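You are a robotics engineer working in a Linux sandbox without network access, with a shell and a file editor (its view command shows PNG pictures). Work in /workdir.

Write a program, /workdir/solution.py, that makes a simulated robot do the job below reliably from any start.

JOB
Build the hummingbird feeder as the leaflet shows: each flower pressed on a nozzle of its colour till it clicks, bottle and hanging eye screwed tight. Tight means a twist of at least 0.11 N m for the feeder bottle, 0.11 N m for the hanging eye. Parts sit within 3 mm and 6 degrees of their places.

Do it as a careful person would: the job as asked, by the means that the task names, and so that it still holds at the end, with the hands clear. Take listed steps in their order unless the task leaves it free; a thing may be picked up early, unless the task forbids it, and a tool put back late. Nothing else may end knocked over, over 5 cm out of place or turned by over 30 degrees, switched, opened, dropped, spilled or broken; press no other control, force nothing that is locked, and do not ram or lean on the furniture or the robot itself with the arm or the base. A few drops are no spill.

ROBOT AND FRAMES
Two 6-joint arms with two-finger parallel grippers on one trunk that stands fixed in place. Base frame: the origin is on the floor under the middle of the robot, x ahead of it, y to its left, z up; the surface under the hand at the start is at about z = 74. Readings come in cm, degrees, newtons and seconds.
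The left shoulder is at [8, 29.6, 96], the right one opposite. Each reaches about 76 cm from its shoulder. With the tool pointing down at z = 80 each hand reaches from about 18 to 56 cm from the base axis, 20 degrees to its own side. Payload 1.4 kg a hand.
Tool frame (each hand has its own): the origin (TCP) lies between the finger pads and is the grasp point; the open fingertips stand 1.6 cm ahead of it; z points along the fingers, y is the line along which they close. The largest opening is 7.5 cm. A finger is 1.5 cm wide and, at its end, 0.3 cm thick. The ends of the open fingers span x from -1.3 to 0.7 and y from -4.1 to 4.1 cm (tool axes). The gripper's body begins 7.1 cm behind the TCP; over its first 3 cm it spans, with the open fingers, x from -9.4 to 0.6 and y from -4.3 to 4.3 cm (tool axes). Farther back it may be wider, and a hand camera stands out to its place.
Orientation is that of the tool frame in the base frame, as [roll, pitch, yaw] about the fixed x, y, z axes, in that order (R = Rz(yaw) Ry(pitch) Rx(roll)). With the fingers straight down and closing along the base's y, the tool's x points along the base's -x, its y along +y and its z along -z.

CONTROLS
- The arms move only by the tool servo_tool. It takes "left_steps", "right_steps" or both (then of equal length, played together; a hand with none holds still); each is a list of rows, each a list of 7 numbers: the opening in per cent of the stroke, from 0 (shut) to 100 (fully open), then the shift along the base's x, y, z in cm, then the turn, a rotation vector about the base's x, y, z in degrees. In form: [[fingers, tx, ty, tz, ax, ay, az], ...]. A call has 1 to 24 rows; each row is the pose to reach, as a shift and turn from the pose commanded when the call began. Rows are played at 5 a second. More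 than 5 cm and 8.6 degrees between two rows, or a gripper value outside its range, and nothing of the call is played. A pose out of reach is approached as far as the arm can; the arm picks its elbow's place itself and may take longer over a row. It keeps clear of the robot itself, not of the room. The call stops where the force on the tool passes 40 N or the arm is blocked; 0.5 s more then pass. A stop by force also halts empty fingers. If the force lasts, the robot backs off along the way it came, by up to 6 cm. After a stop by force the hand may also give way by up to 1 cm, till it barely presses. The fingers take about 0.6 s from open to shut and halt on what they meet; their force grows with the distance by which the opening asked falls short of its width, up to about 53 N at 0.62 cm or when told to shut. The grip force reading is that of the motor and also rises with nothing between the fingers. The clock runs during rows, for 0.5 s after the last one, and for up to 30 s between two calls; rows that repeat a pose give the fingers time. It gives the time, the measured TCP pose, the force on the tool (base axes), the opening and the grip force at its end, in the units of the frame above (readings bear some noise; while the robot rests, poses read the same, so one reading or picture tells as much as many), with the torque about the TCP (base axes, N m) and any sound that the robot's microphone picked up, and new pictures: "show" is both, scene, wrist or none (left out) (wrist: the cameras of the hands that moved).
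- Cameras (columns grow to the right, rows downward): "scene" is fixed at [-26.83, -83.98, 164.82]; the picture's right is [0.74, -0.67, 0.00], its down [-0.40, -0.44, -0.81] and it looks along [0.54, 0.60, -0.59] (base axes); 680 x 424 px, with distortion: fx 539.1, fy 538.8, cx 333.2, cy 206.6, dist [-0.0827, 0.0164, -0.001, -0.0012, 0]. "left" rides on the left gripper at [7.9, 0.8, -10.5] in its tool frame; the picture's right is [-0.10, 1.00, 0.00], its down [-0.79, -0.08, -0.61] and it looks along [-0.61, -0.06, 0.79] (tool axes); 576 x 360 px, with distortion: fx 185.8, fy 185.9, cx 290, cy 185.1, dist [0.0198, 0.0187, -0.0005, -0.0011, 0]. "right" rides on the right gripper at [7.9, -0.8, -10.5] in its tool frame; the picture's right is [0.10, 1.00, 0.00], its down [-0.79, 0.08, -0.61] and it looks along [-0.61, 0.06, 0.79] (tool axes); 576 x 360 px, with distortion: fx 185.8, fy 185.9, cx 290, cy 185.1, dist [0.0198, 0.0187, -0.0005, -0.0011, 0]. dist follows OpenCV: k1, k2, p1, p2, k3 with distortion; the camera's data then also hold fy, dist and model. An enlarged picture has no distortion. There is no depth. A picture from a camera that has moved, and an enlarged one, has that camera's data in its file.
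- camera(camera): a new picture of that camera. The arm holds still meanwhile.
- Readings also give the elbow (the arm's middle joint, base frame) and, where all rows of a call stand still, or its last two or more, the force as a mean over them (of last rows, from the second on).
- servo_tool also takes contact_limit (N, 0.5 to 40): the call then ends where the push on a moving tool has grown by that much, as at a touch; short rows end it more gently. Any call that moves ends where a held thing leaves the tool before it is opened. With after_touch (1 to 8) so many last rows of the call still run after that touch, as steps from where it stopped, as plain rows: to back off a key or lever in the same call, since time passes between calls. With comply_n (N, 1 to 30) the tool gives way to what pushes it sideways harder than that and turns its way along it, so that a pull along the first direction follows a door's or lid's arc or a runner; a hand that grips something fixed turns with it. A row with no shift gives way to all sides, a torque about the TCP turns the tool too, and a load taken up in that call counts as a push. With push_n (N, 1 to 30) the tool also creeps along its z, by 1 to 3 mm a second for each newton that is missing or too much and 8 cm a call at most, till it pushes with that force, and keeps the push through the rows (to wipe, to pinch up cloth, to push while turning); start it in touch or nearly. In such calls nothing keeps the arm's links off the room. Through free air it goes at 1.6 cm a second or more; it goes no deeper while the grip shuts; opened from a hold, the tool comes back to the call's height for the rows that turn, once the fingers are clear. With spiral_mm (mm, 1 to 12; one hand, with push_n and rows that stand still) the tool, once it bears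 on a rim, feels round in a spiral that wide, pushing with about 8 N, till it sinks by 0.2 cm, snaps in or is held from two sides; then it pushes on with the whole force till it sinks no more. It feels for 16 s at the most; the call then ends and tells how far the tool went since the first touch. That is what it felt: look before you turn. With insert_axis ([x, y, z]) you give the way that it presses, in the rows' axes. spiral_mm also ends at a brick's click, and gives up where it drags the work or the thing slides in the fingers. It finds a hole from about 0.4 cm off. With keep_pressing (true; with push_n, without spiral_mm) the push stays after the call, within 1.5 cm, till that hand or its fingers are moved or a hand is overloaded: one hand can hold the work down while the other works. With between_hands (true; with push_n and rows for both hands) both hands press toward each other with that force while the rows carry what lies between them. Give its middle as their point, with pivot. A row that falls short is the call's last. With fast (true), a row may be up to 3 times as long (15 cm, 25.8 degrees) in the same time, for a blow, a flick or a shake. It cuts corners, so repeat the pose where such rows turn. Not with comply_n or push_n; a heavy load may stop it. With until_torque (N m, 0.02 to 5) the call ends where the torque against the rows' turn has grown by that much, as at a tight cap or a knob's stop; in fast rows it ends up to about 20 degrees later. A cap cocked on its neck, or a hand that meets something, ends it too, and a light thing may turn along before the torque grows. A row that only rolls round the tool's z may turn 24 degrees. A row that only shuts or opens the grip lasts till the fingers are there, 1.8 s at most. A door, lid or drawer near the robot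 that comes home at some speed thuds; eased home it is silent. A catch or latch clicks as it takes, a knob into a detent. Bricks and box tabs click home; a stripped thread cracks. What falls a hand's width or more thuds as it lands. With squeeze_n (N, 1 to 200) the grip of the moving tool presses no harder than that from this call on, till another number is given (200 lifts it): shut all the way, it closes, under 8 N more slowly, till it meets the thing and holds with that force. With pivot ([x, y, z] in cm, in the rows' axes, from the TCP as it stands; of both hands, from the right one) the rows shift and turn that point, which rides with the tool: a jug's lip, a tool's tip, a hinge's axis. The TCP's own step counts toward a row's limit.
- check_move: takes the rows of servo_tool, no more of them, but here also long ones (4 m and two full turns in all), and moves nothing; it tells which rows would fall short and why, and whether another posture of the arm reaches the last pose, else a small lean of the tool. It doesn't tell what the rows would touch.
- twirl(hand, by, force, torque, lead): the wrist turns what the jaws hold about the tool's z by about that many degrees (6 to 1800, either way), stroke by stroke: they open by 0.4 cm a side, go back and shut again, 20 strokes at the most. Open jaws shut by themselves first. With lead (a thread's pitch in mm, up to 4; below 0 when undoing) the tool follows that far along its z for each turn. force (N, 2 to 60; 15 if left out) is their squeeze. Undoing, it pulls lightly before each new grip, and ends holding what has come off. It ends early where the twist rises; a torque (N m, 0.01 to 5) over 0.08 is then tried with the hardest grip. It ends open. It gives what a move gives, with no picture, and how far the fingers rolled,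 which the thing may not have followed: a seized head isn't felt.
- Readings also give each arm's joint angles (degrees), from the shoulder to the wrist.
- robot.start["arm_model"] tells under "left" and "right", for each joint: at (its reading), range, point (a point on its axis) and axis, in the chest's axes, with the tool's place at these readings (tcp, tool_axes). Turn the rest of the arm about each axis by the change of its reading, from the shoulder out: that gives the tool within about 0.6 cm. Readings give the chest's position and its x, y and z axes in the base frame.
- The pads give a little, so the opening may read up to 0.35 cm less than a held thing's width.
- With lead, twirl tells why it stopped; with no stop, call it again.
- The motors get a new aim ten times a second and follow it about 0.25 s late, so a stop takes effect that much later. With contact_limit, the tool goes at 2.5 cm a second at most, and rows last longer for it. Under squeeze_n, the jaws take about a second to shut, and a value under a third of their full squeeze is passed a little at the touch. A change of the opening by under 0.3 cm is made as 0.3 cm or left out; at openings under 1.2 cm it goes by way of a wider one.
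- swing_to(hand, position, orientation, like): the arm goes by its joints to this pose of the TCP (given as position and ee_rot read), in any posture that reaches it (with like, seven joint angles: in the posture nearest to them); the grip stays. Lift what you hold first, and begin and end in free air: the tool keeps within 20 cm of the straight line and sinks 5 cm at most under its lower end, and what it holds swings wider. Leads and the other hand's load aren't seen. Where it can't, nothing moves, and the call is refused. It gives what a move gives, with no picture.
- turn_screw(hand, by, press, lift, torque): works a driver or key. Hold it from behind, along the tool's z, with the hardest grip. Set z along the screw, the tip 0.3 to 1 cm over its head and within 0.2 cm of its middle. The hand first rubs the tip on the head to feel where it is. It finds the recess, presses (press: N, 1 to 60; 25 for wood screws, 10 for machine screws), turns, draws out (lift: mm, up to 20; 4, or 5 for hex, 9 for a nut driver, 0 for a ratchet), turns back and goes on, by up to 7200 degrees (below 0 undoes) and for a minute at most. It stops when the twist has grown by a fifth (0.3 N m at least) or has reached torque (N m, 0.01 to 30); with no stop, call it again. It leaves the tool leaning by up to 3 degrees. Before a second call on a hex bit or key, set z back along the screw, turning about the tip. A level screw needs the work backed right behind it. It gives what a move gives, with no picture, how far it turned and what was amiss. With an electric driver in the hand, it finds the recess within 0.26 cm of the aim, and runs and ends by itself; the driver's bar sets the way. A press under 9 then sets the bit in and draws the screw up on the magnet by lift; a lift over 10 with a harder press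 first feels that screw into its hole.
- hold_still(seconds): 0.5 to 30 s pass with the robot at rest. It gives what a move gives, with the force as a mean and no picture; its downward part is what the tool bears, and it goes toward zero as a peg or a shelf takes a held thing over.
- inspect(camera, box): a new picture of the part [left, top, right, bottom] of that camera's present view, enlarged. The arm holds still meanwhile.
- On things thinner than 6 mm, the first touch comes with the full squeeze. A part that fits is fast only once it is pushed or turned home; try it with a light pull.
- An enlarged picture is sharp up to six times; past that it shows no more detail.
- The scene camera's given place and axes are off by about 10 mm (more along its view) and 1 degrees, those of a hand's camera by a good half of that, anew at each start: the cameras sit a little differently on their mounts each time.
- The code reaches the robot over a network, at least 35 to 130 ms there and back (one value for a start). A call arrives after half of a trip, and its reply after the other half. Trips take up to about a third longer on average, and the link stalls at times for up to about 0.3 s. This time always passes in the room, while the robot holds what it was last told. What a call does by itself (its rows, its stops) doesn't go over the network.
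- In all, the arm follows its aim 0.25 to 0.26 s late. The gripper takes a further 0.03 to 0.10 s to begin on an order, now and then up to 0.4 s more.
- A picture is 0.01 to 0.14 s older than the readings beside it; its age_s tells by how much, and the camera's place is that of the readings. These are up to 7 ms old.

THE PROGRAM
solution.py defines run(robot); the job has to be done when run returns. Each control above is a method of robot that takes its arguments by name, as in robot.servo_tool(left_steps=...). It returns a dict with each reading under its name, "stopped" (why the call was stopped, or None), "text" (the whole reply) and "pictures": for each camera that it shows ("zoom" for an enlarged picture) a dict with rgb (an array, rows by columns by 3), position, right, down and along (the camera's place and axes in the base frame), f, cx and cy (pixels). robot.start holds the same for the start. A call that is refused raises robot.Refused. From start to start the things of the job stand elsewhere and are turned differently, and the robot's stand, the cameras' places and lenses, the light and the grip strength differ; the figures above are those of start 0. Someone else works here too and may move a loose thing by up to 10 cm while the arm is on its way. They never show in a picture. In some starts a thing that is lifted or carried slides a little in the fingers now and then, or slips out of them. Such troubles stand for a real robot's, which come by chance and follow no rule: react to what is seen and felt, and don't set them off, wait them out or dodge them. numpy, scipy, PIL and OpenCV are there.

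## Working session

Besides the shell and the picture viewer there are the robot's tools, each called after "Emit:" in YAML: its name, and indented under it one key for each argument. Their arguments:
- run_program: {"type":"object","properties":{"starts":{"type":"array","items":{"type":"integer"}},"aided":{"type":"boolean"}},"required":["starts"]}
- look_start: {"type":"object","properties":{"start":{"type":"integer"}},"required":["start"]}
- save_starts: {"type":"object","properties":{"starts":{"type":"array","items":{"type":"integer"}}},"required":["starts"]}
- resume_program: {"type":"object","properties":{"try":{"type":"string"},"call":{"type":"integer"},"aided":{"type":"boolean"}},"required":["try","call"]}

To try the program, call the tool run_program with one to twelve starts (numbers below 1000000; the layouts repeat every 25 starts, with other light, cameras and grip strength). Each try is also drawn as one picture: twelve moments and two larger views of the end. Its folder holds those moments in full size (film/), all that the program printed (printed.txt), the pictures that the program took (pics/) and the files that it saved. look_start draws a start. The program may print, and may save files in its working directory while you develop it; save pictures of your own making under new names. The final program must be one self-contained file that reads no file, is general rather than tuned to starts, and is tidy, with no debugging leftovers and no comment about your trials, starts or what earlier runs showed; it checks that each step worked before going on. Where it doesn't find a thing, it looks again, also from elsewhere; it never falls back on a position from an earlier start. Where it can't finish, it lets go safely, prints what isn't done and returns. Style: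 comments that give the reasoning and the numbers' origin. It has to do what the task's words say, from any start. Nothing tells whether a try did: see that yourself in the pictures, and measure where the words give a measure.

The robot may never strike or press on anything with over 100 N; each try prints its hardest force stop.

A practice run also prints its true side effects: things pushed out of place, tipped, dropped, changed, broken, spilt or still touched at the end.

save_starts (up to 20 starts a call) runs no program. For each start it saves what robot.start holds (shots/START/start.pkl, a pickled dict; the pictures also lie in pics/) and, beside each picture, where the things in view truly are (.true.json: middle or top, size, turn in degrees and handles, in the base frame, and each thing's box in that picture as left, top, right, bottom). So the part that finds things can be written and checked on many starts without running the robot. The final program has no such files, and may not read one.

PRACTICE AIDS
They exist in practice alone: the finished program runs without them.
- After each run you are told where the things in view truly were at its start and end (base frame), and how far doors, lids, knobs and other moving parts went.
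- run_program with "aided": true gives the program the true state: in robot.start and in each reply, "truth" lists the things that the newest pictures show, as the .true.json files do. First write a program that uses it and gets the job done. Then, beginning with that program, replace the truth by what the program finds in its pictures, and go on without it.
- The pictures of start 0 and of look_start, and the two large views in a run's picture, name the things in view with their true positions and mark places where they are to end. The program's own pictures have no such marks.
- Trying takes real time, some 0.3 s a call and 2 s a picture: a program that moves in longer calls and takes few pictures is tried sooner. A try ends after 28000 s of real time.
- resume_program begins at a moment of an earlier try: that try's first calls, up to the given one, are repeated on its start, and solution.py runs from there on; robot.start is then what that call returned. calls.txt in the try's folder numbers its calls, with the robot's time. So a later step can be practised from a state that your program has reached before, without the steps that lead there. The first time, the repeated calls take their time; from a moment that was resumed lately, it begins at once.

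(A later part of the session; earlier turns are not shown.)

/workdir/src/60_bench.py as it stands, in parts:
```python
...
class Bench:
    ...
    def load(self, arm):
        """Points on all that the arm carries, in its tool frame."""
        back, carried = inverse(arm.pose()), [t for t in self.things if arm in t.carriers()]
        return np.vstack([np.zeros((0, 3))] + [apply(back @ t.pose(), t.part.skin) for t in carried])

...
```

View /workdir/pics/a.png

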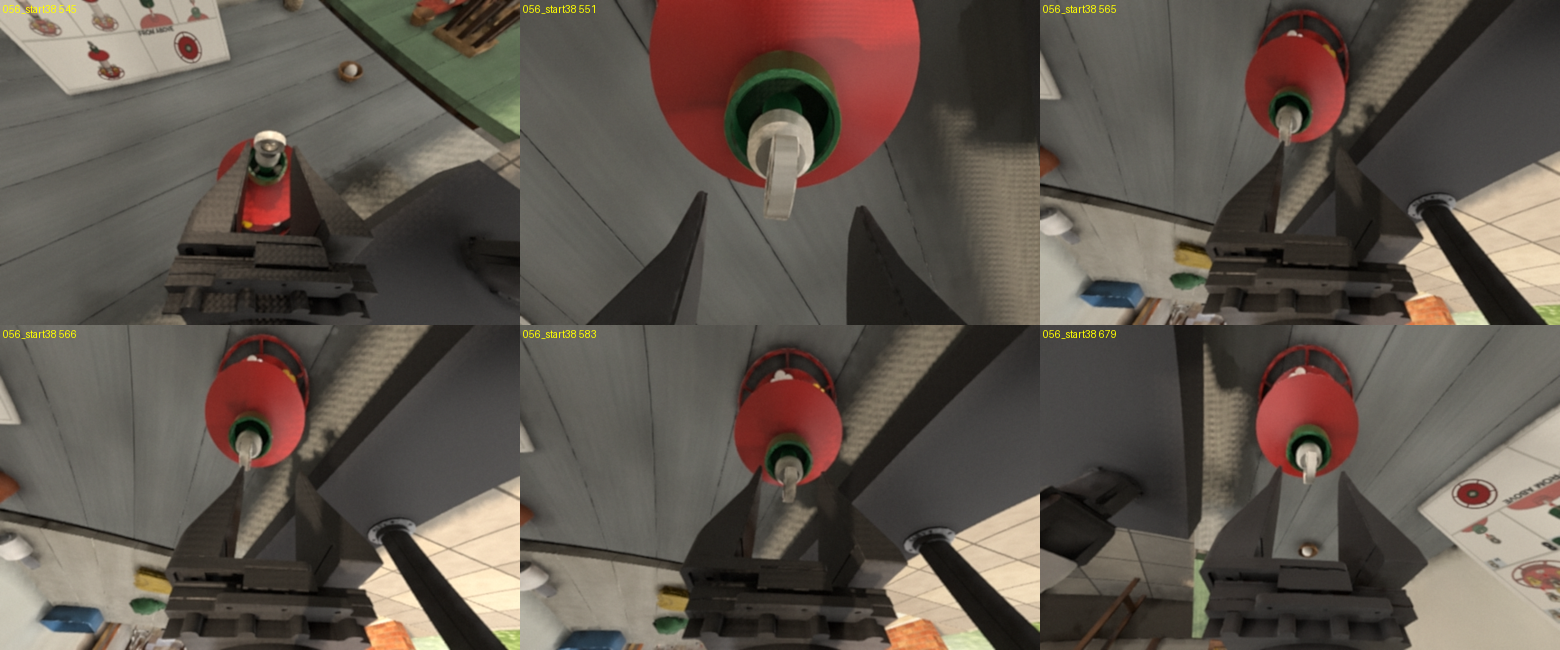

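```bash
cd /workdir; sed -n 95,212p src/20_shapes.py; cat src/35_search.py; grep DONE runs/056_start38/log.txt | tail -2
```

```text
        for solid in solids:
            v = solid.middle - o
            near = np.flatnonzero(v @ v - np.maximum(d @ v, 0) ** 2 < solid.radius ** 2)
            if len(near):
                t, normals = solid.cast(o, d[near])
                nearer = t < distance[near]
                hit = near[nearer]
                distance[hit], colour[hit], facing[hit] = t[nearer], solid.colour, normals[nearer] @ T[2, :3]
    # Most light comes from above: an upright face gets about 60 % of what a level one gets.
    shade = np.where(np.isin(colour, (GROUND, DARK, PINK, GREEN, DARK_GREEN)), 0, np.clip(facing, 0, 1) - 1)
    return distance, colour, TINT[colour] + np.outer(shade, [0, 0, 0.14])


def cylinder(colour, r, z0, z1, T=np.eye(4)):
    return Lathe(colour, [(0, z0), (r, z0), (r, z1), (0, z1)], T)


def rod(a, b, r):
    return cylinder(UNKNOWN, r, -r / 2, length(b - a) + r / 2, pose(a, turn_onto(UP, b - a)))


class Part:
    """One kind of part: what it looks like and what room it takes.

    Its frame has z along its axis and the origin in the middle of its foot as it sits in the
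    feeder. `bulk` lists (radius, bottom, top) of cylinders that enclose it, and `period` is the
    turn about its axis after which it looks the same (0 for a round part).
    """

    def __init__(self, name, colour, solids, bulk, period=0):
        self.name, self.colour, self.solids, self.bulk, self.period = name, colour, solids, np.array(bulk), period
        self.radius, self.height = self.bulk[:, 0].max(), self.bulk[:, 2].max()
        r, z0, z1 = self.bulk.T
        self.middle = UP * np.average((z0 + z1) / 2, weights=r * (z1 - z0))
        self.skin = np.vstack([circle(r, z, int(6 + 3 * r)) for r, z0, z1 in bulk
                               for z in np.linspace(z0, z1, int(2 + (z1 - z0) / 2))])


def flower_part(name, colour):
    arc = np.radians(np.linspace(-86, 86, 9))
    petal = np.array([(0, 0, 1.46)] + [(.915 + .74 * np.cos(t), .74 * np.sin(t), z) for t in arc for z in (1.58, 2.03)])
    solids = [cylinder(colour, .9, 0, 1.46), cylinder(ORANGE, .355, 1.46, 1.85)]
    solids += [Block(colour, petal @ rz(72 * k).T) for k in range(5)]
    return Part(name, colour, solids, [(.9, 0, 1.46), (1.65, 1.46, 2.03)], 72)


def nozzle_place(k):
    """Where nozzle k stands on the cover; even ones are yellow, odd ones white."""
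    return rz(60 * k) @ [4.795, 0, 0] + UP * .4


# The sizes of the kit's parts, measured in enlarged pictures.
PERCH = [(8.42 + .2 * np.cos(t), 1.25 + .2 * np.sin(t)) for t in np.linspace(0, 2 * np.pi, 9)]
NOZZLE = [(1.13, 0), (.39, 0), (.39, .67), (.25, .86), (0, .86)]
BASIN = Part('basin', RED,
             [Lathe(RED, [(6.33, 2.62), (5.93, 2.62), (4.5, .38), (1.6, .38), (1.6, 5.42), (0, 5.42)]),
              Lathe(RED, PERCH),
              Lathe(GROUND, [(4.8, 0), (6.32, 2.61)])],  # from outside the bowl looks as grey as the table
             [(8.65, 0, 1.45), (6.35, 0, 2.6), (1.6, 0, 5.42)])
COVER = Part('cover', RED,
             [Lathe(RED, [(1.77, 0), (6.45, 0), (6.45, .28), (2.23, .28), (2.23, 1.72), (1.77, 1.72), (1.77, 0)]),
              *[Lathe((YELLOW, WHITE)[k % 2], NOZZLE, pose(nozzle_place(k))) for k in range(6)]],
             [(6.45, 0, .4), (2.25, 0, 1.75)], 120)
YELLOW_FLOWER, WHITE_FLOWER = flower_part('yellow flower', YELLOW), flower_part('white flower', WHITE)
BOTTLE = Part('bottle', PINK,
              [cylinder(WHITE, 2.21, 0, 1.42), cylinder(WHITE, .41, 12, 16.6),
               Lathe(PINK, [(1.8, 1.42), (2.81, 3.2), (2.81, 10.4), (1.2, 12), (0, 12)])],
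              [(2.25, 0, 2.3), (2.8, 2.3, 11), (2, 11, 12), (.4, 12, 16.6)])
HOOD = Part('hood', RED, [Lathe(RED, [(0, 1.8), (6.2, 0), (6.2, .2), (1.36, 2.1), (1.36, 3.33), (0, 3.33)])],
            [(6.2, 0, .7), (4.8, 0, 1.4), (3, 0, 2), (1.35, 0, 3.36)])
CUP = Part('ant cup', GREEN,
           [Lathe(GREEN, [(0, 0), (2.23, 0), (2.23, 1.88), (1.9, 1.88)]), Lathe(GREEN, [(.78, 1.9), (.44, 1.9)]),
            Lathe(DARK_GREEN, [(1.9, 1.88), (1.9, .3), (.78, .3), (.78, 1.9)]),
            Lathe(DARK_GREEN, [(.44, 1.9), (.44, 0)])],
           [(2.23, 0, 1.95)])
RING = [(.7, -.39), (1.4, -.39), (1.4, .39), (.7, .39), (.7, -.39)]
EYE = Part('hanging eye', WHITE,
           [Lathe(WHITE, [(.39, 0), (1.2, 0), (1.2, 1.04), (.93, 1.48), (0, 1.48)]), Lathe(DARK, [(0, 0), (.39, 0)]),
            Lathe(WHITE, RING, pose([0, 0, 2.67], ry(90)))],
           [(1.3, 0, 3.99)], 180)
# Not part of the kit: a dish with a white ball in it, to be left alone and not taken for a white part.
BALL = [(1.67 * np.sin(t), 2.3 - 1.67 * np.cos(t)) for t in np.linspace(0, np.pi, 9)]
DISH = Part('dish', BROWN,
            [Lathe(BROWN, [(1.8, 0), (3, 1.2), (3.55, 2.8), (3.3, 2.8), (2.7, 1.3), (0, .5)]), Lathe(WHITE, BALL)],
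            [(3.7, 0, 4)])

# Cuts through a finger in the tool frame, as its own camera shows it: z, thickness, x of the
# back edge. The front face is flat.
FINGER_CUTS = np.array([(1.52, .27, -.7), (-.5, .62, -2.32), (-1.24, .75, -2.75), (-3.3, 1.62, -3.97), (-5.6, 3.3, -9)])
FINGER_FRONT = .46
PALM = Block(UNKNOWN, grid([-9.4, .6], [-4.6, 4.6], [-14, -7.1]))
CAMERA_PLACE = np.array([7.9, 0, -10.5])
# The plate that carries both arms, measured in the scene picture.
PLATFORM = Block(UNKNOWN, grid([-8, 17.8], [-43.5, 43.5], [82, 87.5]))


def finger_corners(cuts, gap, sign):
    return [(x, sign * (gap / 2 + y), z) for z, thick, back in cuts
            for x, y in ((FINGER_FRONT, 0), (FINGER_FRONT, thick), (back, 0), (back, .3 * thick))]


def finger_solids(gap):
    return [Block(colour, finger_corners(FINGER_CUTS[rows], gap, sign)) for sign in (1, -1)
            for colour, rows in ((DARK, slice(0, 3)), (DARK, slice(2, 4)), (UNKNOWN, slice(3, 5)))]


def finger_points(gap):
    z = [-5.6, -4.4, -3.3, -2.2, -1.24, -.5, .2, .9, 1.52]
    cuts = np.array([np.interp(z, FINGER_CUTS[::-1, 0], column[::-1]) for column in FINGER_CUTS.T]).T
    return np.vstack([finger_corners(cuts, gap, sign) for sign in (1, -1)])


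# Balls (x, y, z, radius in the tool frame) that enclose palm, wrist, camera and camera stalk.
PALM_SPOTS = grid(np.linspace(-8.3, -.5, 5), np.linspace(-3.4, 3.4, 5), [-8.3, -10.3, -12.3])
HAND_BALLS = np.array([(*spot, 1.3) for spot in PALM_SPOTS]
                      + [(-4.4, 0, z, 3.6) for z in (-14, -16.6)]
                      + [(*CAMERA_PLACE + [0, y, 0], 1.7) for y in (-.8, .8)]
                      + [(x, 0, -12, 1.2) for x in (1.5, 3.5, 5.5)])


# ---------------------------------------------------------------- searching

CELL = 0.4
TABLE_CELLS = grid(np.arange(18, 82, CELL), np.arange(-62, 62, CELL), [TABLE_Z]).reshape(160, -1, 3)


def resting(tilt, height):
    """A part at rest on the table: the tilt of its axis and the height of its foot."""
    return pose([0, 0, TABLE_Z + height], ry(tilt))


# The ways in which parts come to rest, the most upright first. They follow from the shapes.
STANDING = resting(0, 0)
FLOWER_RESTS = [STANDING, resting(68, .83), resting(180, 2.03)]
RESTS = {BASIN: [STANDING], COVER: [STANDING], HOOD: [STANDING], DISH: [STANDING],
         CUP: [STANDING, resting(90, 2.23), resting(180, 1.9)], YELLOW_FLOWER: FLOWER_RESTS, WHITE_FLOWER: FLOWER_RESTS,
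         BOTTLE: [STANDING, resting(90, 2.81)], EYE: [STANDING, resting(86, 1.2) @ pose(R=rz(90)), resting(106, 1.45)]}
# The least sum of quality and likeness for a find; it lies between what a part scores and what
# other things score for it. A plain shape also fits on a richer one (the hood on the cover, the
# eye on a flower or the ball), so the rich ones are searched for first.
LEAST_SCORE = {BASIN: 1.48, COVER: 1.5, HOOD: 1.76, CUP: 1.35, YELLOW_FLOWER: 1.38, DISH: 1.12,
               BOTTLE: 1.38, WHITE_FLOWER: 1.15, EYE: 1.15}


def rolling(part, T):
    """The covariance of a part's turn about its axis: a lying flower stays on one petal, on two or in between."""
    axis = np.r_[0, 0, 0, T[:3, 2]]
    return np.outer(axis, axis) * 18 ** 2 * (RESTS[part] is FLOWER_RESTS and abs(T[2, 2]) < 0.8)


def blobs(view, part, z):
    """Places at the height z where a view has a patch of the part's colour and size, best first."""
    places = TABLE_CELLS + (z - TABLE_Z) * UP
    pixels, tint = view.pixels(places), TINT[part.colour]
    size = min(part.radius, 6) / CELL
    colour = cv2.GaussianBlur(sample(view.tints, pixels) @ tint / (tint @ tint), (0, 0), 0.4 * size)
    # A patch stands out from two thirds of its surroundings; a sunbeam or the leaflet's edge does not.
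    around = [ndimage.shift(colour, step[:2], order=0, mode='nearest') for step in circle(1.9 * size, 0, 12)]
    merit = colour - np.sort(around, 0)[-4]
    peaks = (merit == cv2.dilate(merit, np.ones((7, 7)))) & view.shows(pixels) & (merit > 0.09)
    return places[peaks][np.argsort(-merit[peaks])]


def likeness(view, part, T, others, riders):
    """The correlation of the tints in and round a part with those that it should add to the picture.

    It is 0 if more than a quarter of the part is hidden or outside the picture.
    """
    corners, margin = view.pixels(apply(T, part.skin)), 0.8 * view.scale(T[:3, 3]) + 2
    pixels = grid(*np.linspace(corners.min(0) - margin, corners.max(0) + margin, 44).T)
    rays, shown = view.rays(pixels), view.shows(pixels, 0)
    distance, colour, tints = cast([(part.solids, T)] + [(solids, T @ U) for solids, U in riders], view.place, rays)
    other_distance, other_colour, behind = cast(others, view.place, rays)
    inside = colour != GROUND
    free = shown & ((other_distance > distance) | (other_colour == GROUND))
    around = shown & ~inside & (other_colour != UNKNOWN)
    if (free & inside).sum() <= 0.75 * inside.sum() or around.sum() < 10:
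        return 0.0
    seen, expected = sample(view.tints, pixels[None])[0] - behind, (tints - behind) * inside[:, None]
    seen = seen - np.median(seen[around], 0)
    seen[~inside, 2] = np.maximum(seen[~inside, 2], 0)  # a shadow beside the part does not speak against it
    weights = [1, 1, 0.7]  # sun and shadow make brightness less telling than colour
    return unit((seen[free] * weights).ravel()) @ unit((expected[free] * weights).ravel())


def sighting(view, part, rest, place, others, riders=(), sway=2):
    """(score, pose, rest) of a part that rests with its middle near a place, turned in any way.

    `riders` are the bodies that sit on the part, in its frame; `sway` is the doubt of its tilt.
    """
    def fit_near(T, doubt):
        around = others + [(solids, T @ U) for solids, U in riders]
        return Fit(view, part.solids, part.middle, T, doubt + rolling(part, T), around)

    period = part.period if abs(rest[2, 2]) > 0.99 else 360
    count = max(1, int(np.ceil(period / 40)))
    place = view.at_height(view.pixels(place), apply(rest, part.middle)[2])
    # A camera that is two degrees off misjudges the distance of a place on the table by 5 %.
    doubt = np.diag([0.2 + 0.1 * max(2 * part.radius, part.height)] * 3 + [sway, sway, 1 + period / count / 4]) ** 2
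    doubt[:3, :3] += np.outer(place - view.place, place - view.place) * 0.05 ** 2
    turns = [pose(R=rz(period * k / count)) @ rest for k in range(count)]
    best = max((fit_near(shifted(T, place - apply(T, part.middle)), doubt) for T in turns), key=lambda fit: fit.quality)
    best = max(best, fit_near(best.T, doubt / 4), key=lambda fit: fit.quality)
    return best.quality + likeness(view, part, best.T, others, riders), best.T, rest
DONE ant cup call 514
DONE hanging eye call 682
```

```bash
cd /workdir; grep -n "STEP\|recover\|^[a-z 0-9]*: \|stopped\|False off\|pick \|fetch" runs/056_start12/log.txt | cut -c1-150 | head -30; for s in 15 42 43 44 45 46 47 48; do echo == $s; grep "^[a-z 0-9]*: \|stopped\|False off\|twist" runs/056_start$s/log.txt | grep -v "^END\|^stat" | cut -c1-150; done
```

```text
1:STEP finding the parts call 0 clock 0
119:STEP basin call 31 clock 56.0
120:  [31] fetch yellow flower
121:  [31] pick right yellow flower slant-0 tilt0 at[39 -3 77]
161:  [54] pick right basin slant20 tilt20 at[55 -4 79]
173:   [61] servo_tool stopped in row 2 (right hand): the force on the tool passed its limit at 40 N (the readings are from after the stop); the comma
174:basin: the right hand was stopped: stopped in row 2 (right hand): the force on the tool passed its limit at 40 N (the readings are from after the 
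175:  [61] recover 
181:  [62] pick right basin slant30 tilt30 at[55 -4 78]
190:basin: the basin is not where it was
191:  [66] recover 
214:  [69] pick right basin slant-20 tilt20 at[55 -4 79]
251:STEP cover call 98 clock 165.4
252:  [98] pick left cover slant-0 tilt0 at[38 23 76]
266:cover: the cover is not where it was
267:  [105] recover 
276:  [106] pick left cover slant0 tilt0 at[35 17 76]
336:STEP yellow flower 1 call 139 clock 219.3
338:  [139] pick right yellow flower slant-0 tilt0 at[ 34 -34  77]
412:STEP yellow flower 2 call 177 clock 276.5
414:  [177] pick left yellow flower slant-0 tilt0 at[39 37 77]
471:STEP yellow flower 3 call 206 clock 322.9
473:  [206] fetch yellow flower
474:  [206] pick left yellow flower slant30 tilt30 at[63 42 76]
500:  [226] pick left yellow flower slant10 tilt10 at[47 38 76]
577:STEP white flower 1 call 260 clock 402.7
579:  [260] pick left white flower slant-0 tilt0 at[45 19 76]
592:white flower 1: the white flower is not where it was
593:  [264] recover 
616:  [271] pick left white flower slant0 tilt0 at[51 33 77]
== 15
basin: the cover is not where it was
  [510] tighten right bottle basin twist 0.270
  [742] tighten right hanging eye bottle twist 0.210
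== 42
  [406] tighten right bottle basin twist 0.235
  [514] touch_on right    False off[ 0.91 -0.22 -0.12] F[-3.3, -1.4, 2.1] err[-0.06  0.33 -0.12] tilt1
  [650] tighten right hanging eye bottle twist 0.210
== 43
yellow flower 2: the yellow flower cannot be brought to its place as it is held
  [516] tighten right bottle basin twist 0.215
  [733] tighten right hanging eye bottle twist 0.210
== 44
white flower 2: the white flower is not where it was
white flower 3: the white flower does not come to rest over its seat
white flower 3: the left hand was held back by 2.3 cm
white flower 3: the white flower does not come to rest over its seat
white flower 3: the left hand did not get where it should
  [701] tighten right bottle basin twist 0.210
  [935] tighten right hanging eye bottle twist 0.200
== 45
  [458] tighten right bottle basin twist 0.200
hanging eye: the hanging eye cannot be brought to its place as it is held
hanging eye: the hanging eye did not stay where it was set down
  [700] tighten right hanging eye bottle twist 0.205
== 46
  [197] press_on left    False off[-0.13  0.29  0.76] F[-1.3, 2.5, 8.2] 
  [482] tighten right bottle basin twist 0.150
  [700] tighten right hanging eye bottle twist 0.230
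== 47
basin: the basin is not where it was
  [306] press_on left    False off[-0.24  0.37  0.72] F[0.0, 0.0, 9.2] 
  [315] press_on left    False off[-0.23  0.46  0.69] F[0.1, 3.0, 9.9] 
  [325] press_on left    False off[-0.13  0.49  0.7 ] F[1.7, -0.6, 10.4] 
  [487] tighten right bottle basin twist 0.200
  [704] tighten right hanging eye bottle twist 0.220
== 48
yellow flower 1: the yellow flower is not where it was
  [489] tighten right bottle basin twist 0.210
  [522] slip_on left    False off[ 0.93 -1.65  4.91] F[1.5, -1.3, 6.6] 
  [713] tighten right hanging eye bottle twist 0.215
```

```bash
cd /workdir; cat > /tmp/a.py <<'E'
import pickle,numpy as np
np.set_printoptions(precision=1,suppress=True,linewidth=200)
lags=pickle.load(open('runs/056_start12/lags.pkl','rb'))
for k in lags:
    if 53<k[0]<82: print(k[0],k[1],k[2],k[3],k[-1])
E
python3 /tmp/a.py; dev/rg 056_start12 54 70 170 | grep -v "flower n\|hood n\|cover n"; grep -A14 "DONE finding" runs/056_start12/log.txt | cut -c1-120 | head -8
```

```text
55 right [27.6 58.8 36.8 57.8  0.5  3.8] [27.7 59.8 36.6 58.1  1.   3.7] travel
58 right [27.6 67.5 34.1 52.9  0.8  3.7] [27.9 68.8 31.  53.8  0.9  3.5] travel
60 right [27.4 70.  30.4 55.3  0.6  4.1] [27.8 70.2 28.8 55.3  0.2  3.5] settle
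63 right [27.1 50.2 58.3 37.4  0.8  3.5] [26.5 48.2 60.1 35.9  1.4  3.4] travel
70 right [  17.9   63.1   44.3   60.5   16.3 -107.4] [  17.    63.6   47.9   56.7   18.9 -107.1] travel
72 right [  17.1   67.1   41.1   60.5   18.6 -106.8] [  17.7   67.3   42.1   59.3   18.3 -107. ] settle
73 right [  17.5   64.9   43.7   58.5   18.6 -107.1] [  17.8   65.8   44.5   57.8   18.5 -106.9] settle
74 right [  17.2   64.7   45.5   57.7   18.9 -106.7] [  17.8   65.    46.1   57.    18.6 -106.9] settle
75 right [  17.4   63.6   47.2   56.6   18.8 -106.7] [  17.8   64.5   46.9   56.6   18.6 -106.9] settle
77 right [  17.3   65.8   42.    59.7   19.1 -106.7] [  17.8   66.6   42.9   58.5   18.7 -107. ] settle
78 right [  17.4   64.3   44.9   57.7   19.  -106.7] [  17.8   65.6   44.8   57.5   18.6 -107. ] settle
79 right [  17.4   64.8   45.2   57.7   19.  -107.1] [  17.8   65.1   45.9   57.    18.6 -107. ] settle
80 right [  17.4   63.6   46.8   56.8   19.  -107. ] [  17.8   64.8   46.3   56.7   18.6 -106.9] settle
  [54] set_down right   
  [54] pick right basin slant20 tilt20 at[55 -4 79]
   [55] r n13 at[54.03 -5.06 87.68] off[ 0.27 -0.24  0.82] F[-12.7, -7.6, -2.1] T[0.02, -0.09, 0.04] g4.64  
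      fit[56] right basin n494 q0.49 s6.3 d[ 2.07  1.11  1.15  0.1  -0.13  0.04] sd[0.98 0.53 0.19] -> [0.02 0.02 0.04]
      fit[57] right basin n531 q0.79 s1.6 d[ 1.02  0.61  0.04 -0.02 -0.37 -0.01] sd[0.98 0.53 0.19] -> [0.01 0.01 0.01]
   [58] r n3 at[54.82 -4.71 81.46] off[-0.29 -0.56 -0.28] F[-8.0, -3.9, -1.5] T[-0.02, 0.03, -0.02] g4.64  
      fit[59] right basin n454 q0.75 s3.6 d[ 0.62  0.28 -0.14 -0.09  0.1  -0.03] sd[0.18 0.13 0.12] -> [0.01 0.01 0.01]
   [60] r n8 at[54.57 -5.07 80.88] off[-0.32 -0.58 -0.67] F[-23.7, -12.6, -4.5] T[0.05, -0.03, 0.08] g4.64  
   [61] servo_tool stopped in row 2 (right hand): the force on the tool passed its limit at 40 N (the readings are from after the stop); the commanded pose is now the mea
  [61] recover 
      fit[62] right basin n424 q0.82 s2.2 d[ 0.65 -0.04 -0.64 -0.9   1.31 -0.09] sd[0.55 0.53 0.51] -> [0.01 0.01 0.02]
  [62] pick right basin slant30 tilt30 at[55 -4 78]
   [63] r n4 at[54.49 -5.09 86.14] off[-0.21  0.35 -1.01] F[9.3, 5.5, 1.4] T[-0.11, 0.06, 0.02] g4.64  
      fit[64] right basin n437 q0.02 s0.3 d[ 0.11  0.09 -0.02  0.02  0.03  0.  ] sd[1.38 0.72 0.13] -> [0.05 0.06 0.11]
      fit[65] right basin n386 q0.02 s0.5 d[-0.72 -0.38 -0.01 -0.    0.03  0.  ] sd[1.38 0.72 0.13] -> [0.04 0.04 0.08]
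      fit[66] right basin n397 q0.03 s1.4 d[-1.77 -0.83 -0.01  0.04  0.06  0.  ] sd[1.38 0.72 0.13] -> [0.04 0.04 0.12]
  [66] recover 
      fit[68] scene bottle n178 q0.89 s1.4 d[ 0.16  0.16 -0.33 -0.02 -0.05 -0.02] sd[0.12 0.11 0.23] -> [0.08 0.08 0.17]
      fit[68] scene ant cup n139 q0.90 s0.5 d[-0.04 -0.05  0.05  0.01 -0.03  0.01] sd[0.11 0.2  0.23] -> [0.1  0.18 0.21]
      fit[68] scene hanging eye n59 q0.94 s0.2 d[-0.    0.01 -0.01 -0.05 -0.02 -0.05] sd[0.12 0.17 0.23] -> [0.11 0.17 0.23]
      fit[68] scene dish n144 q0.47 s0.1 d[-0.02 -0.01  0.02 -0.01  0.01 -0.  ] sd[10.01 10.01  0.23] -> [0.17 0.12 0.22]
      fit[69] scene ant cup n159 q0.94 s0.7 d[-0.05 -0.12  0.14  0.04 -0.03 -0.  ] sd[0.11 0.2  0.23] -> [0.09 0.17 0.2 ]
      fit[69] scene hanging eye n69 q0.94 s0.4 d[ 0.    0.02 -0.01 -0.08 -0.01 -0.01] sd[0.12 0.17 0.23] -> [0.11 0.16 0.23]
      fit[69] scene basin n485 q0.88 s1.0 d[ 0.13  0.22 -0.2  -0.12  0.01 -0.  ] sd[10.01 10.01  0.23] -> [0.06 0.1  0.09]
  [69] pick right basin slant-20 tilt20 at[55 -4 79]
   [70] r n20 at[55.72 -4.94 83.49] off[0.11 0.24 1.67] F[-9.9, -1.6, -1.1] T[-0.07, -0.1, 0.03] g4.64  
DONE finding the parts call 31
    basin true [57.8, -4.5, 76.7] 115.0 0 err [-2.14 -0.15 -0.03] axis 0.1
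    cover true [40.5, 23.5, 74.9] 76.0 0 err [-1.76 -0.51  0.  ] axis 0.0
    hood true [60.6, -26.9, 75.7] 105.0 0 err [-2.18  0.09  0.01] axis 0.0
    ant cup true [44.6, -20.5, 75.0] 18.0 0 err [-2.02  0.19  0.  ] axis 0.1
    yellow flower true [41.2, 37.7, 75.0] -88.0 0 err [-1.73 -0.82  0.05] axis 0.0
    white flower true [56.9, 14.0, 75.0] -174.0 0 err [-2.   -0.49  0.06] axis 0.0
    yellow flower true [41.1, -2.9, 75.0] 178.0 0 err [-1.87 -0.09  0.05] axis 0.0
```

```bash
cd /workdir; awk '/STEP white flower 3/,/STEP bottle/' runs/056_start44/log.txt | grep -v "fit\[" | grep -v "^   \[[0-9]*\] [lr] n" | cut -c1-160
```

```text
STEP white flower 3 call 323 clock 521.9
  [323] tell_nozzles  
  [323] fetch white flower
  [323] pick right white flower slant52 tilt52 at[69 -6 76]
  [337] close_on right white flower slant52 tilt52 at[69 -6 76] gap 2.94
   route [4.5 2.  2.  0. ] 0.1 (13, [[66, -3, 80], [56, 8, 83], [44, 17, 81]])
  [340] carry right  q[ 56  51  89 -15  -4  -2] tilt52 slid[ 0.02  0.    0.19  0.1  -0.31 -0.02]
  [348] set_down right   
  [348] pick left white flower slant10 tilt10 at[40 18 76]
   route [4.5 2.  2.  0. ] 0.2 (45, [[42, 14, 81], [51, 1, 83], [56, -13, 85], [55, -29, 87], [50, -43, 89], [41, -53, 91], [29, -59, 93], [18, -61, 95], [8, -5
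  cover turned 352
  [358] close_on left white flower slant10 tilt10 at[40 18 76] gap 2.94
   route [4.5 2.  2.  0. ] 0.4 (15, [[40, 15, 80], [37, 3, 83], [30, -8, 86]])
  [361] carry left  q[-65  41  82  43   0  -3] tilt10 slid[ 0.03  0.01  0.02 -0.12 -0.38 -0.71]
white flower 3: the white flower does not come to rest over its seat
  [418] recover 
  [422] put_away left
   route [4.5 2.  2.  0. ] 0.3 (17, [[25, -9, 84], [35, -1, 85], [42, 10, 83], [44, 23, 79]])
white flower 3: the left hand was held back by 2.3 cm
  [424] recover 
  [426] put_away left
   route [4.5 2.  2.  0. ] 0.2 (15, [[26, -11, 85], [36, -4, 85], [41, 7, 82]])
  [427] carry left  q[-20  32 113  23   0  -3] tilt9 slid[ 0.05 -0.    0.01 -0.19  2.29 -0.08]
  [435] set_down left   
  [436] tell_nozzles  
  [436] pick left white flower slant-0 tilt0 at[40 18 77]
  [444] close_on left white flower slant-0 tilt0 at[40 18 77] gap 2.94
   route [4.5 2.  2.  0. ] 0.2 (17, [[40, 15, 80], [38, 3, 85], [32, -6, 85], [24, -11, 84]])
  [447] carry left  q[-65  52  63  60   0  -6] tilt0 slid[ 0.04 -0.01 -0.02  0.16 -0.1   0.16]
white flower 3: the white flower does not come to rest over its seat
  [504] recover 
  [508] put_away left
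   route [4.5 2.  2.  0. ] 0.2 (13, [[25, -9, 84], [30, -2, 84], [35, 5, 79]])
white flower 3: the left hand did not get where it should
  [510] recover 
  [512] put_away left
   route [4.5 2.  2.  0. ] 0.1 (16, [[26, -9, 83], [35, 0, 84], [39, 9, 81], [40, 19, 78]])
  [513] carry left  q[-16  38 102  35   1   4] tilt2 slid[ 0.11 -0.02 -0.08  0.35  2.72  0.47]
  [524] set_down left   
  cover turned 529
  [530] tell_nozzles  
  [530] pick left white flower slant10 tilt10 at[39 20 76]
  [540] close_on left white flower slant10 tilt10 at[39 20 76] gap 2.94
   route [4.5 2.  2.  0. ] 0.2 (17, [[40, 17, 81], [43, 7, 84], [41, -3, 85], [35, -11, 85]])
  [543] carry left  q[-58  54  58  54  -3 -20] tilt10 slid[ 0.   -0.    0.07  0.03  0.1   0.5 ]
  [552] align left    off[-0.07  0.03  1.49] err[-0.13  0.16  0.06] tilt0
   [560] servo_tool None {'heard': 'snap'}
  [560] press_on left    True off[-0.24 -0.09 -0.31] F[-1.3, 2.2, 16.2] 
DONE white flower 3 call 565
STEP bottle call 565 clock 960.4
```

```bash
cd /workdir; dev/rg 056_start44 358 385 170 | grep -v "flower n\|basin n" | cut -c1-150 | head -40; dev/rg 056_start44 418 428 170 | grep -v "fit\[" | cut -c1-170; dev/rg 056_start44 445 460 170 | grep -v "fit\[" | cut -c1-170;  dev/rg 056_start44 504 513 170 | grep -v "fit\[" | cut -c1-170; dev/pp 3 520 056_start44:363,364,370,421,450,507
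```

```text
   [358] l n3 at[39.43 18.21 76.3 ] off[0.26 0.12 0.46] F[1.4, 1.3, 2.3] T[-0.04, 0.09, -0.01] g2.94 {'squeeze_n': 40} 
  [358] close_on left white flower slant10 tilt10 at[40 18 76] gap 2.94
   [359] l n6 at[39.28 18.27 79.62] off[-0.33  0.35 -0.69] F[2.4, -0.1, -2.2] T[-0.05, -0.02, -0.04] g2.94  
   [361] l n16 at[25.26 -8.22 81.96] off[0.3  0.11 0.5 ] F[-1.3, 4.3, 0.6] T[-0.05, -0.01, 0.02] g2.94  
  [361] carry left  q[-65  41  82  43   0  -3] tilt10 slid[ 0.03  0.01  0.02 -0.12 -0.38 -0.71]
      fit[363] left cover n206 q0.63 s1.3 d[-0.09 -0.    0.03  0.06 -0.15 -0.36] sd[0.08 0.09 0.09] -> [0.02 0.02 0.04]
      fit[364] scene cover n394 q0.81 s1.7 d[ 0.02  0.22  0.38  0.02 -0.03  0.01] sd[0.05 0.19 0.28] -> [0.01 0.06 0.09]
   [365] l n6 at[25.38 -8.48 81.5 ] off[ 0.6  -0.26  1.43] F[0.0, 3.2, 4.2] T[0.05, 0.02, 0.0] g2.94  
   [366] l n8 at[25.4  -8.5  81.47] off[ 0.67 -0.39  1.61] F[2.1, -2.4, 6.4] T[0.17, 0.11, -0.01] g2.94  
   [367] l n10 at[25.37 -8.59 81.45] off[ 0.68 -0.55  1.73] F[1.9, -2.5, 7.1] T[0.14, 0.11, -0.04] g2.94  
   [368] l n10 at[25.37 -8.48 81.42] off[ 0.71 -0.5   1.78] F[1.1, 1.5, 7.9] T[0.06, 0.15, -0.05] g2.94  
      fit[370] left cover n209 q0.65 s1.3 d[-0.07  0.02 -0.01 -0.01 -0.02 -0.01] sd[0.06 0.06 0.08] -> [0.02 0.02 0.04]
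      fit[371] scene cover n394 q0.81 s1.4 d[-0.01  0.23  0.38  0.02 -0.02  0.05] sd[0.03 0.18 0.28] -> [0.01 0.06 0.09]
   [372] l n9 at[25.43 -8.49 81.52] off[ 0.83 -0.56  1.99] F[0.6, 2.3, 7.5] T[0.1, 0.05, -0.01] g2.94  
   [373] l n8 at[25.36 -8.58 81.5 ] off[ 0.78 -0.7   2.04] F[1.3, 1.4, 8.8] T[0.16, 0.11, -0.03] g2.94  
   [374] l n10 at[25.35 -8.74 81.47] off[ 0.79 -0.91  2.09] F[1.6, 0.6, 8.7] T[0.12, 0.1, -0.02] g2.94  
   [375] l n11 at[25.38 -8.69 81.45] off[ 0.85 -0.91  2.13] F[1.2, 0.7, 8.3] T[0.12, 0.13, -0.02] g2.94  
      fit[377] left cover n211 q0.66 s1.4 d[-0.08  0.01  0.01  0.02 -0.09 -0.01] sd[0.06 0.06 0.08] -> [0.02 0.01 0.04]
      fit[378] scene cover n397 q0.80 s1.4 d[-0.01  0.23  0.37  0.01  0.    0.08] sd[0.03 0.18 0.28] -> [0.01 0.06 0.09]
   [379] l n10 at[25.42 -8.67 81.49] off[ 0.93 -0.96  2.26] F[0.5, 2.7, 8.6] T[0.08, 0.07, -0.08] g2.94  
   [380] l n8 at[25.42 -8.68 81.47] off[ 0.95 -1.03  2.29] F[1.4, 0.5, 10.2] T[0.16, 0.14, -0.05] g2.94  
   [381] l n10 at[25.39 -8.67 81.45] off[ 0.94 -1.07  2.3 ] F[2.0, -3.5, 10.1] T[0.17, 0.19, -0.04] g2.94  
   [382] l n8 at[25.39 -8.67 81.42] off[ 0.97 -1.11  2.3 ] F[1.4, -3.2, 11.4] T[0.23, 0.1, -0.02] g2.94  
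      fit[384] left cover n214 q0.64 s1.7 d[-0.09  0.01 -0.01  0.08 -0.05  0.01] sd[0.06 0.06 0.08] -> [0.02 0.01 0.04]
      fit[385] scene cover n395 q0.80 s1.4 d[-0.01  0.23  0.37  0.02 -0.    0.09] sd[0.03 0.18 0.28] -> [0.01 0.06 0.09]
  [418] recover 
   [419] l n3 at[25.38 -8.86 81.38] off[ 0.94 -1.64  2.4 ] F[0.3, 0.5, 12.6] T[0.17, 0.14, -0.02] g2.94  
   [420] l n2 at[25.4  -8.85 81.35] off[ 0.74 -1.13  1.86] F[0.9, 0.5, 11.1] T[0.17, 0.09, -0.02] g2.94  
   [421] l n3 at[25.13 -8.26 81.45] off[ 0.36 -0.4  -0.85] F[2.4, -3.6, 1.3] T[0.0, 0.02, -0.04] g2.94  
  [422] put_away left
   [423] l n19 at[41.89 24.63 76.27] off[ 0.01 -0.09 -0.47] F[0.5, -1.1, 2.5] T[0.05, 0.1, 0.05] g2.94  
   [424] l n20 at[25.47 -8.39 81.36] off[0.42 0.24 0.61] F[-1.6, 5.7, 4.7] T[-0.01, 0.1, -0.01] g2.94  
  [424] recover 
   [425] l n3 at[25.47 -8.4  81.35] off[0.42 0.23 0.6 ] F[-2.3, 4.7, 5.4] T[0.01, 0.05, -0.03] g2.94  
  [426] put_away left
   [427] l n18 at[38.7  18.54 76.93] off[ 0.2  -0.08 -0.46] F[0.5, -1.2, 1.2] T[0.02, -0.03, 0.03] g2.94  
  [427] carry left  q[-20  32 113  23   0  -3] tilt9 slid[ 0.05 -0.    0.01 -0.19  2.29 -0.08]
   [445] l n5 at[39.69 17.85 79.67] off[-0.37  0.23 -0.67] F[1.3, 0.1, -1.7] T[-0.06, -0.03, -0.03] g2.94  
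   [447] l n18 at[25.51 -8.67 82.06] off[-0.12 -0.29  0.46] F[-3.4, 5.8, 0.4] T[-0.03, -0.02, 0.05] g2.94  
  [447] carry left  q[-65  52  63  60   0  -6] tilt0 slid[ 0.04 -0.01 -0.02  0.16 -0.1   0.16]
   [451] l n7 at[25.6  -8.85 81.8 ] off[ 0.71 -0.18  1.63] F[3.7, -4.5, 5.7] T[0.13, 0.12, -0.06] g2.94  
   [452] l n9 at[25.57 -8.81 81.76] off[ 0.81 -0.22  1.87] F[0.3, 2.5, 6.4] T[0.0, -0.01, 0.0] g2.94  
   [453] l n8 at[25.6  -8.8  81.75] off[ 0.92 -0.3   2.05] F[1.0, 1.0, 6.5] T[0.08, 0.06, -0.01] g2.94  
   [454] l n8 at[25.58 -8.83 81.76] off[ 0.96 -0.39  2.18] F[2.9, -4.9, 8.9] T[0.09, 0.14, -0.07] g2.94  
   [458] l n8 at[25.72 -8.61 81.76] off[ 1.21 -0.15  2.3 ] F[1.6, -0.4, 8.8] T[0.07, 0.03, -0.01] g2.94  
   [459] l n9 at[25.66 -8.65 81.75] off[ 1.22 -0.21  2.38] F[2.2, -2.2, 11.1] T[0.16, 0.1, -0.02] g2.94  
   [460] l n8 at[25.69 -8.74 81.73] off[ 1.3  -0.3   2.43] F[1.8, -2.2, 11.0] T[0.1, 0.06, -0.03] g2.94  
  [504] recover 
   [505] l n3 at[25.39 -8.99 81.61] off[ 1.29 -1.1   2.44] F[4.2, -0.8, 17.5] T[0.08, 0.06, 0.0] g2.94  
   [506] l n2 at[25.34 -9.   81.6 ] off[ 1.08 -0.78  1.82] F[2.5, 0.4, 15.5] T[0.07, 0.04, 0.01] g2.94  
   [507] l n3 at[25.28 -8.91 81.69] off[ 0.85 -0.33 -0.76] F[4.4, -4.4, 8.1] T[0.16, -0.01, 0.02] g2.94  
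  [508] put_away left
   [509] l n15 at[34.62  9.48 76.58] off[-0.73 -1.03 -2.26] F[3.3, -3.0, 0.6] T[0.03, 0.04, -0.04] g2.94  
   [510] l n16 at[25.05 -9.23 81.69] off[0.57 0.26 0.82] F[1.9, -0.2, 8.5] T[0.1, 0.03, 0.05] g2.94  
  [510] recover 
   [511] l n3 at[25.04 -9.23 81.67] off[0.56 0.26 0.8 ] F[-0.4, 2.3, 7.4] T[0.12, 0.07, 0.06] g2.94  
  [512] put_away left
   [513] l n17 at[39.55 20.06 77.  ] off[-0.37 -0.38 -1.92] F[5.7, -2.3, -2.9] T[0.05, 0.07, -0.01] g2.94  
  [513] carry left  q[-16  38 102  35   1   4] tilt2 slid[ 0.11 -0.02 -0.08  0.35  2.72  0.47]Traceback (most recent call last):
  File "/workdir/dev/pp", line 12, in <module>
    im=Image.open(fs[calls.index(n)-len(calls)]).convert('RGB'); im=im.resize((w,w*5//8),Image.LANCZOS); ImageDraw.Draw(im).text((3,3),f'{run} {n}',fill=(255,255,0)); ims.append(im)
                     ~~~~~~~~~~~^^^
ValueError: 421 is not in list
```

View /workdir/pics/a.png

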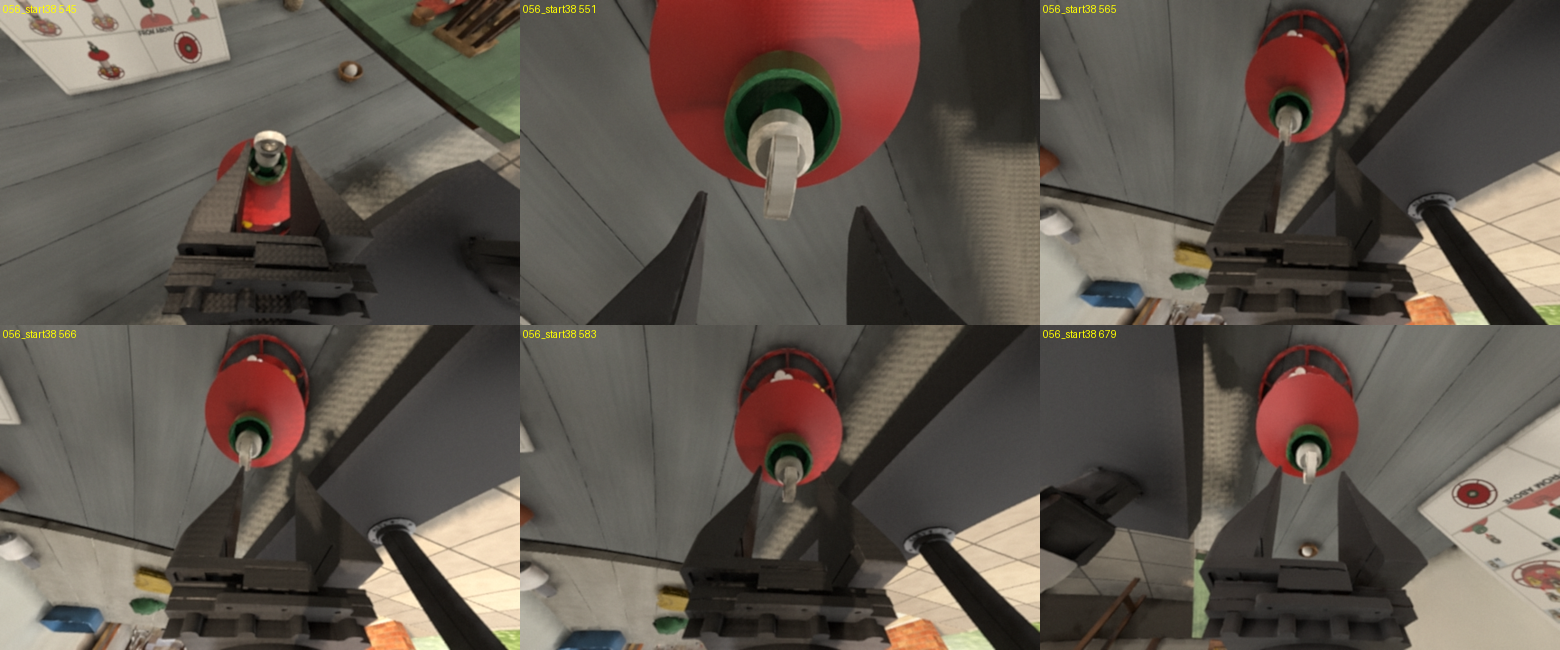

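```bash
cd /workdir && wc -l src/*.py && ls runs | tail -15 && cat dev/mk && cat dev/final && cat f1.py 2>/dev/null || cat dev/f1.py
```

```text
    12 src/00_head.py
   180 src/10_geometry.py
   212 src/20_shapes.py
   211 src/30_vision.py
    86 src/35_search.py
   135 src/40_beliefs.py
   241 src/50_arm.py
   251 src/60_bench.py
   128 src/65_survey.py
   452 src/70_handling.py
   451 src/80_assembly.py
  2359 total
055_start14
055_start15
055_start16
055_start19
055_start22
056_start12
056_start15
056_start38
056_start42
056_start43
056_start44
056_start45
056_start46
056_start47
056_start48
#!/bin/bash
cd /workdir; cat src/*.py dev/harness.py dev/h2.py dev/$1 > solution.py; python3 -m pyflakes solution.py 2>/dev/null | grep -v "redefinition" ; python3 -c "import ast;ast.parse(open('solution.py').read())"
#!/bin/bash
cd /workdir; cat src/*.py > solution.py; python3 -c "import ast;ast.parse(open('solution.py').read())"; wc -l solution.py
def experiment(robot): whole(robot)
```

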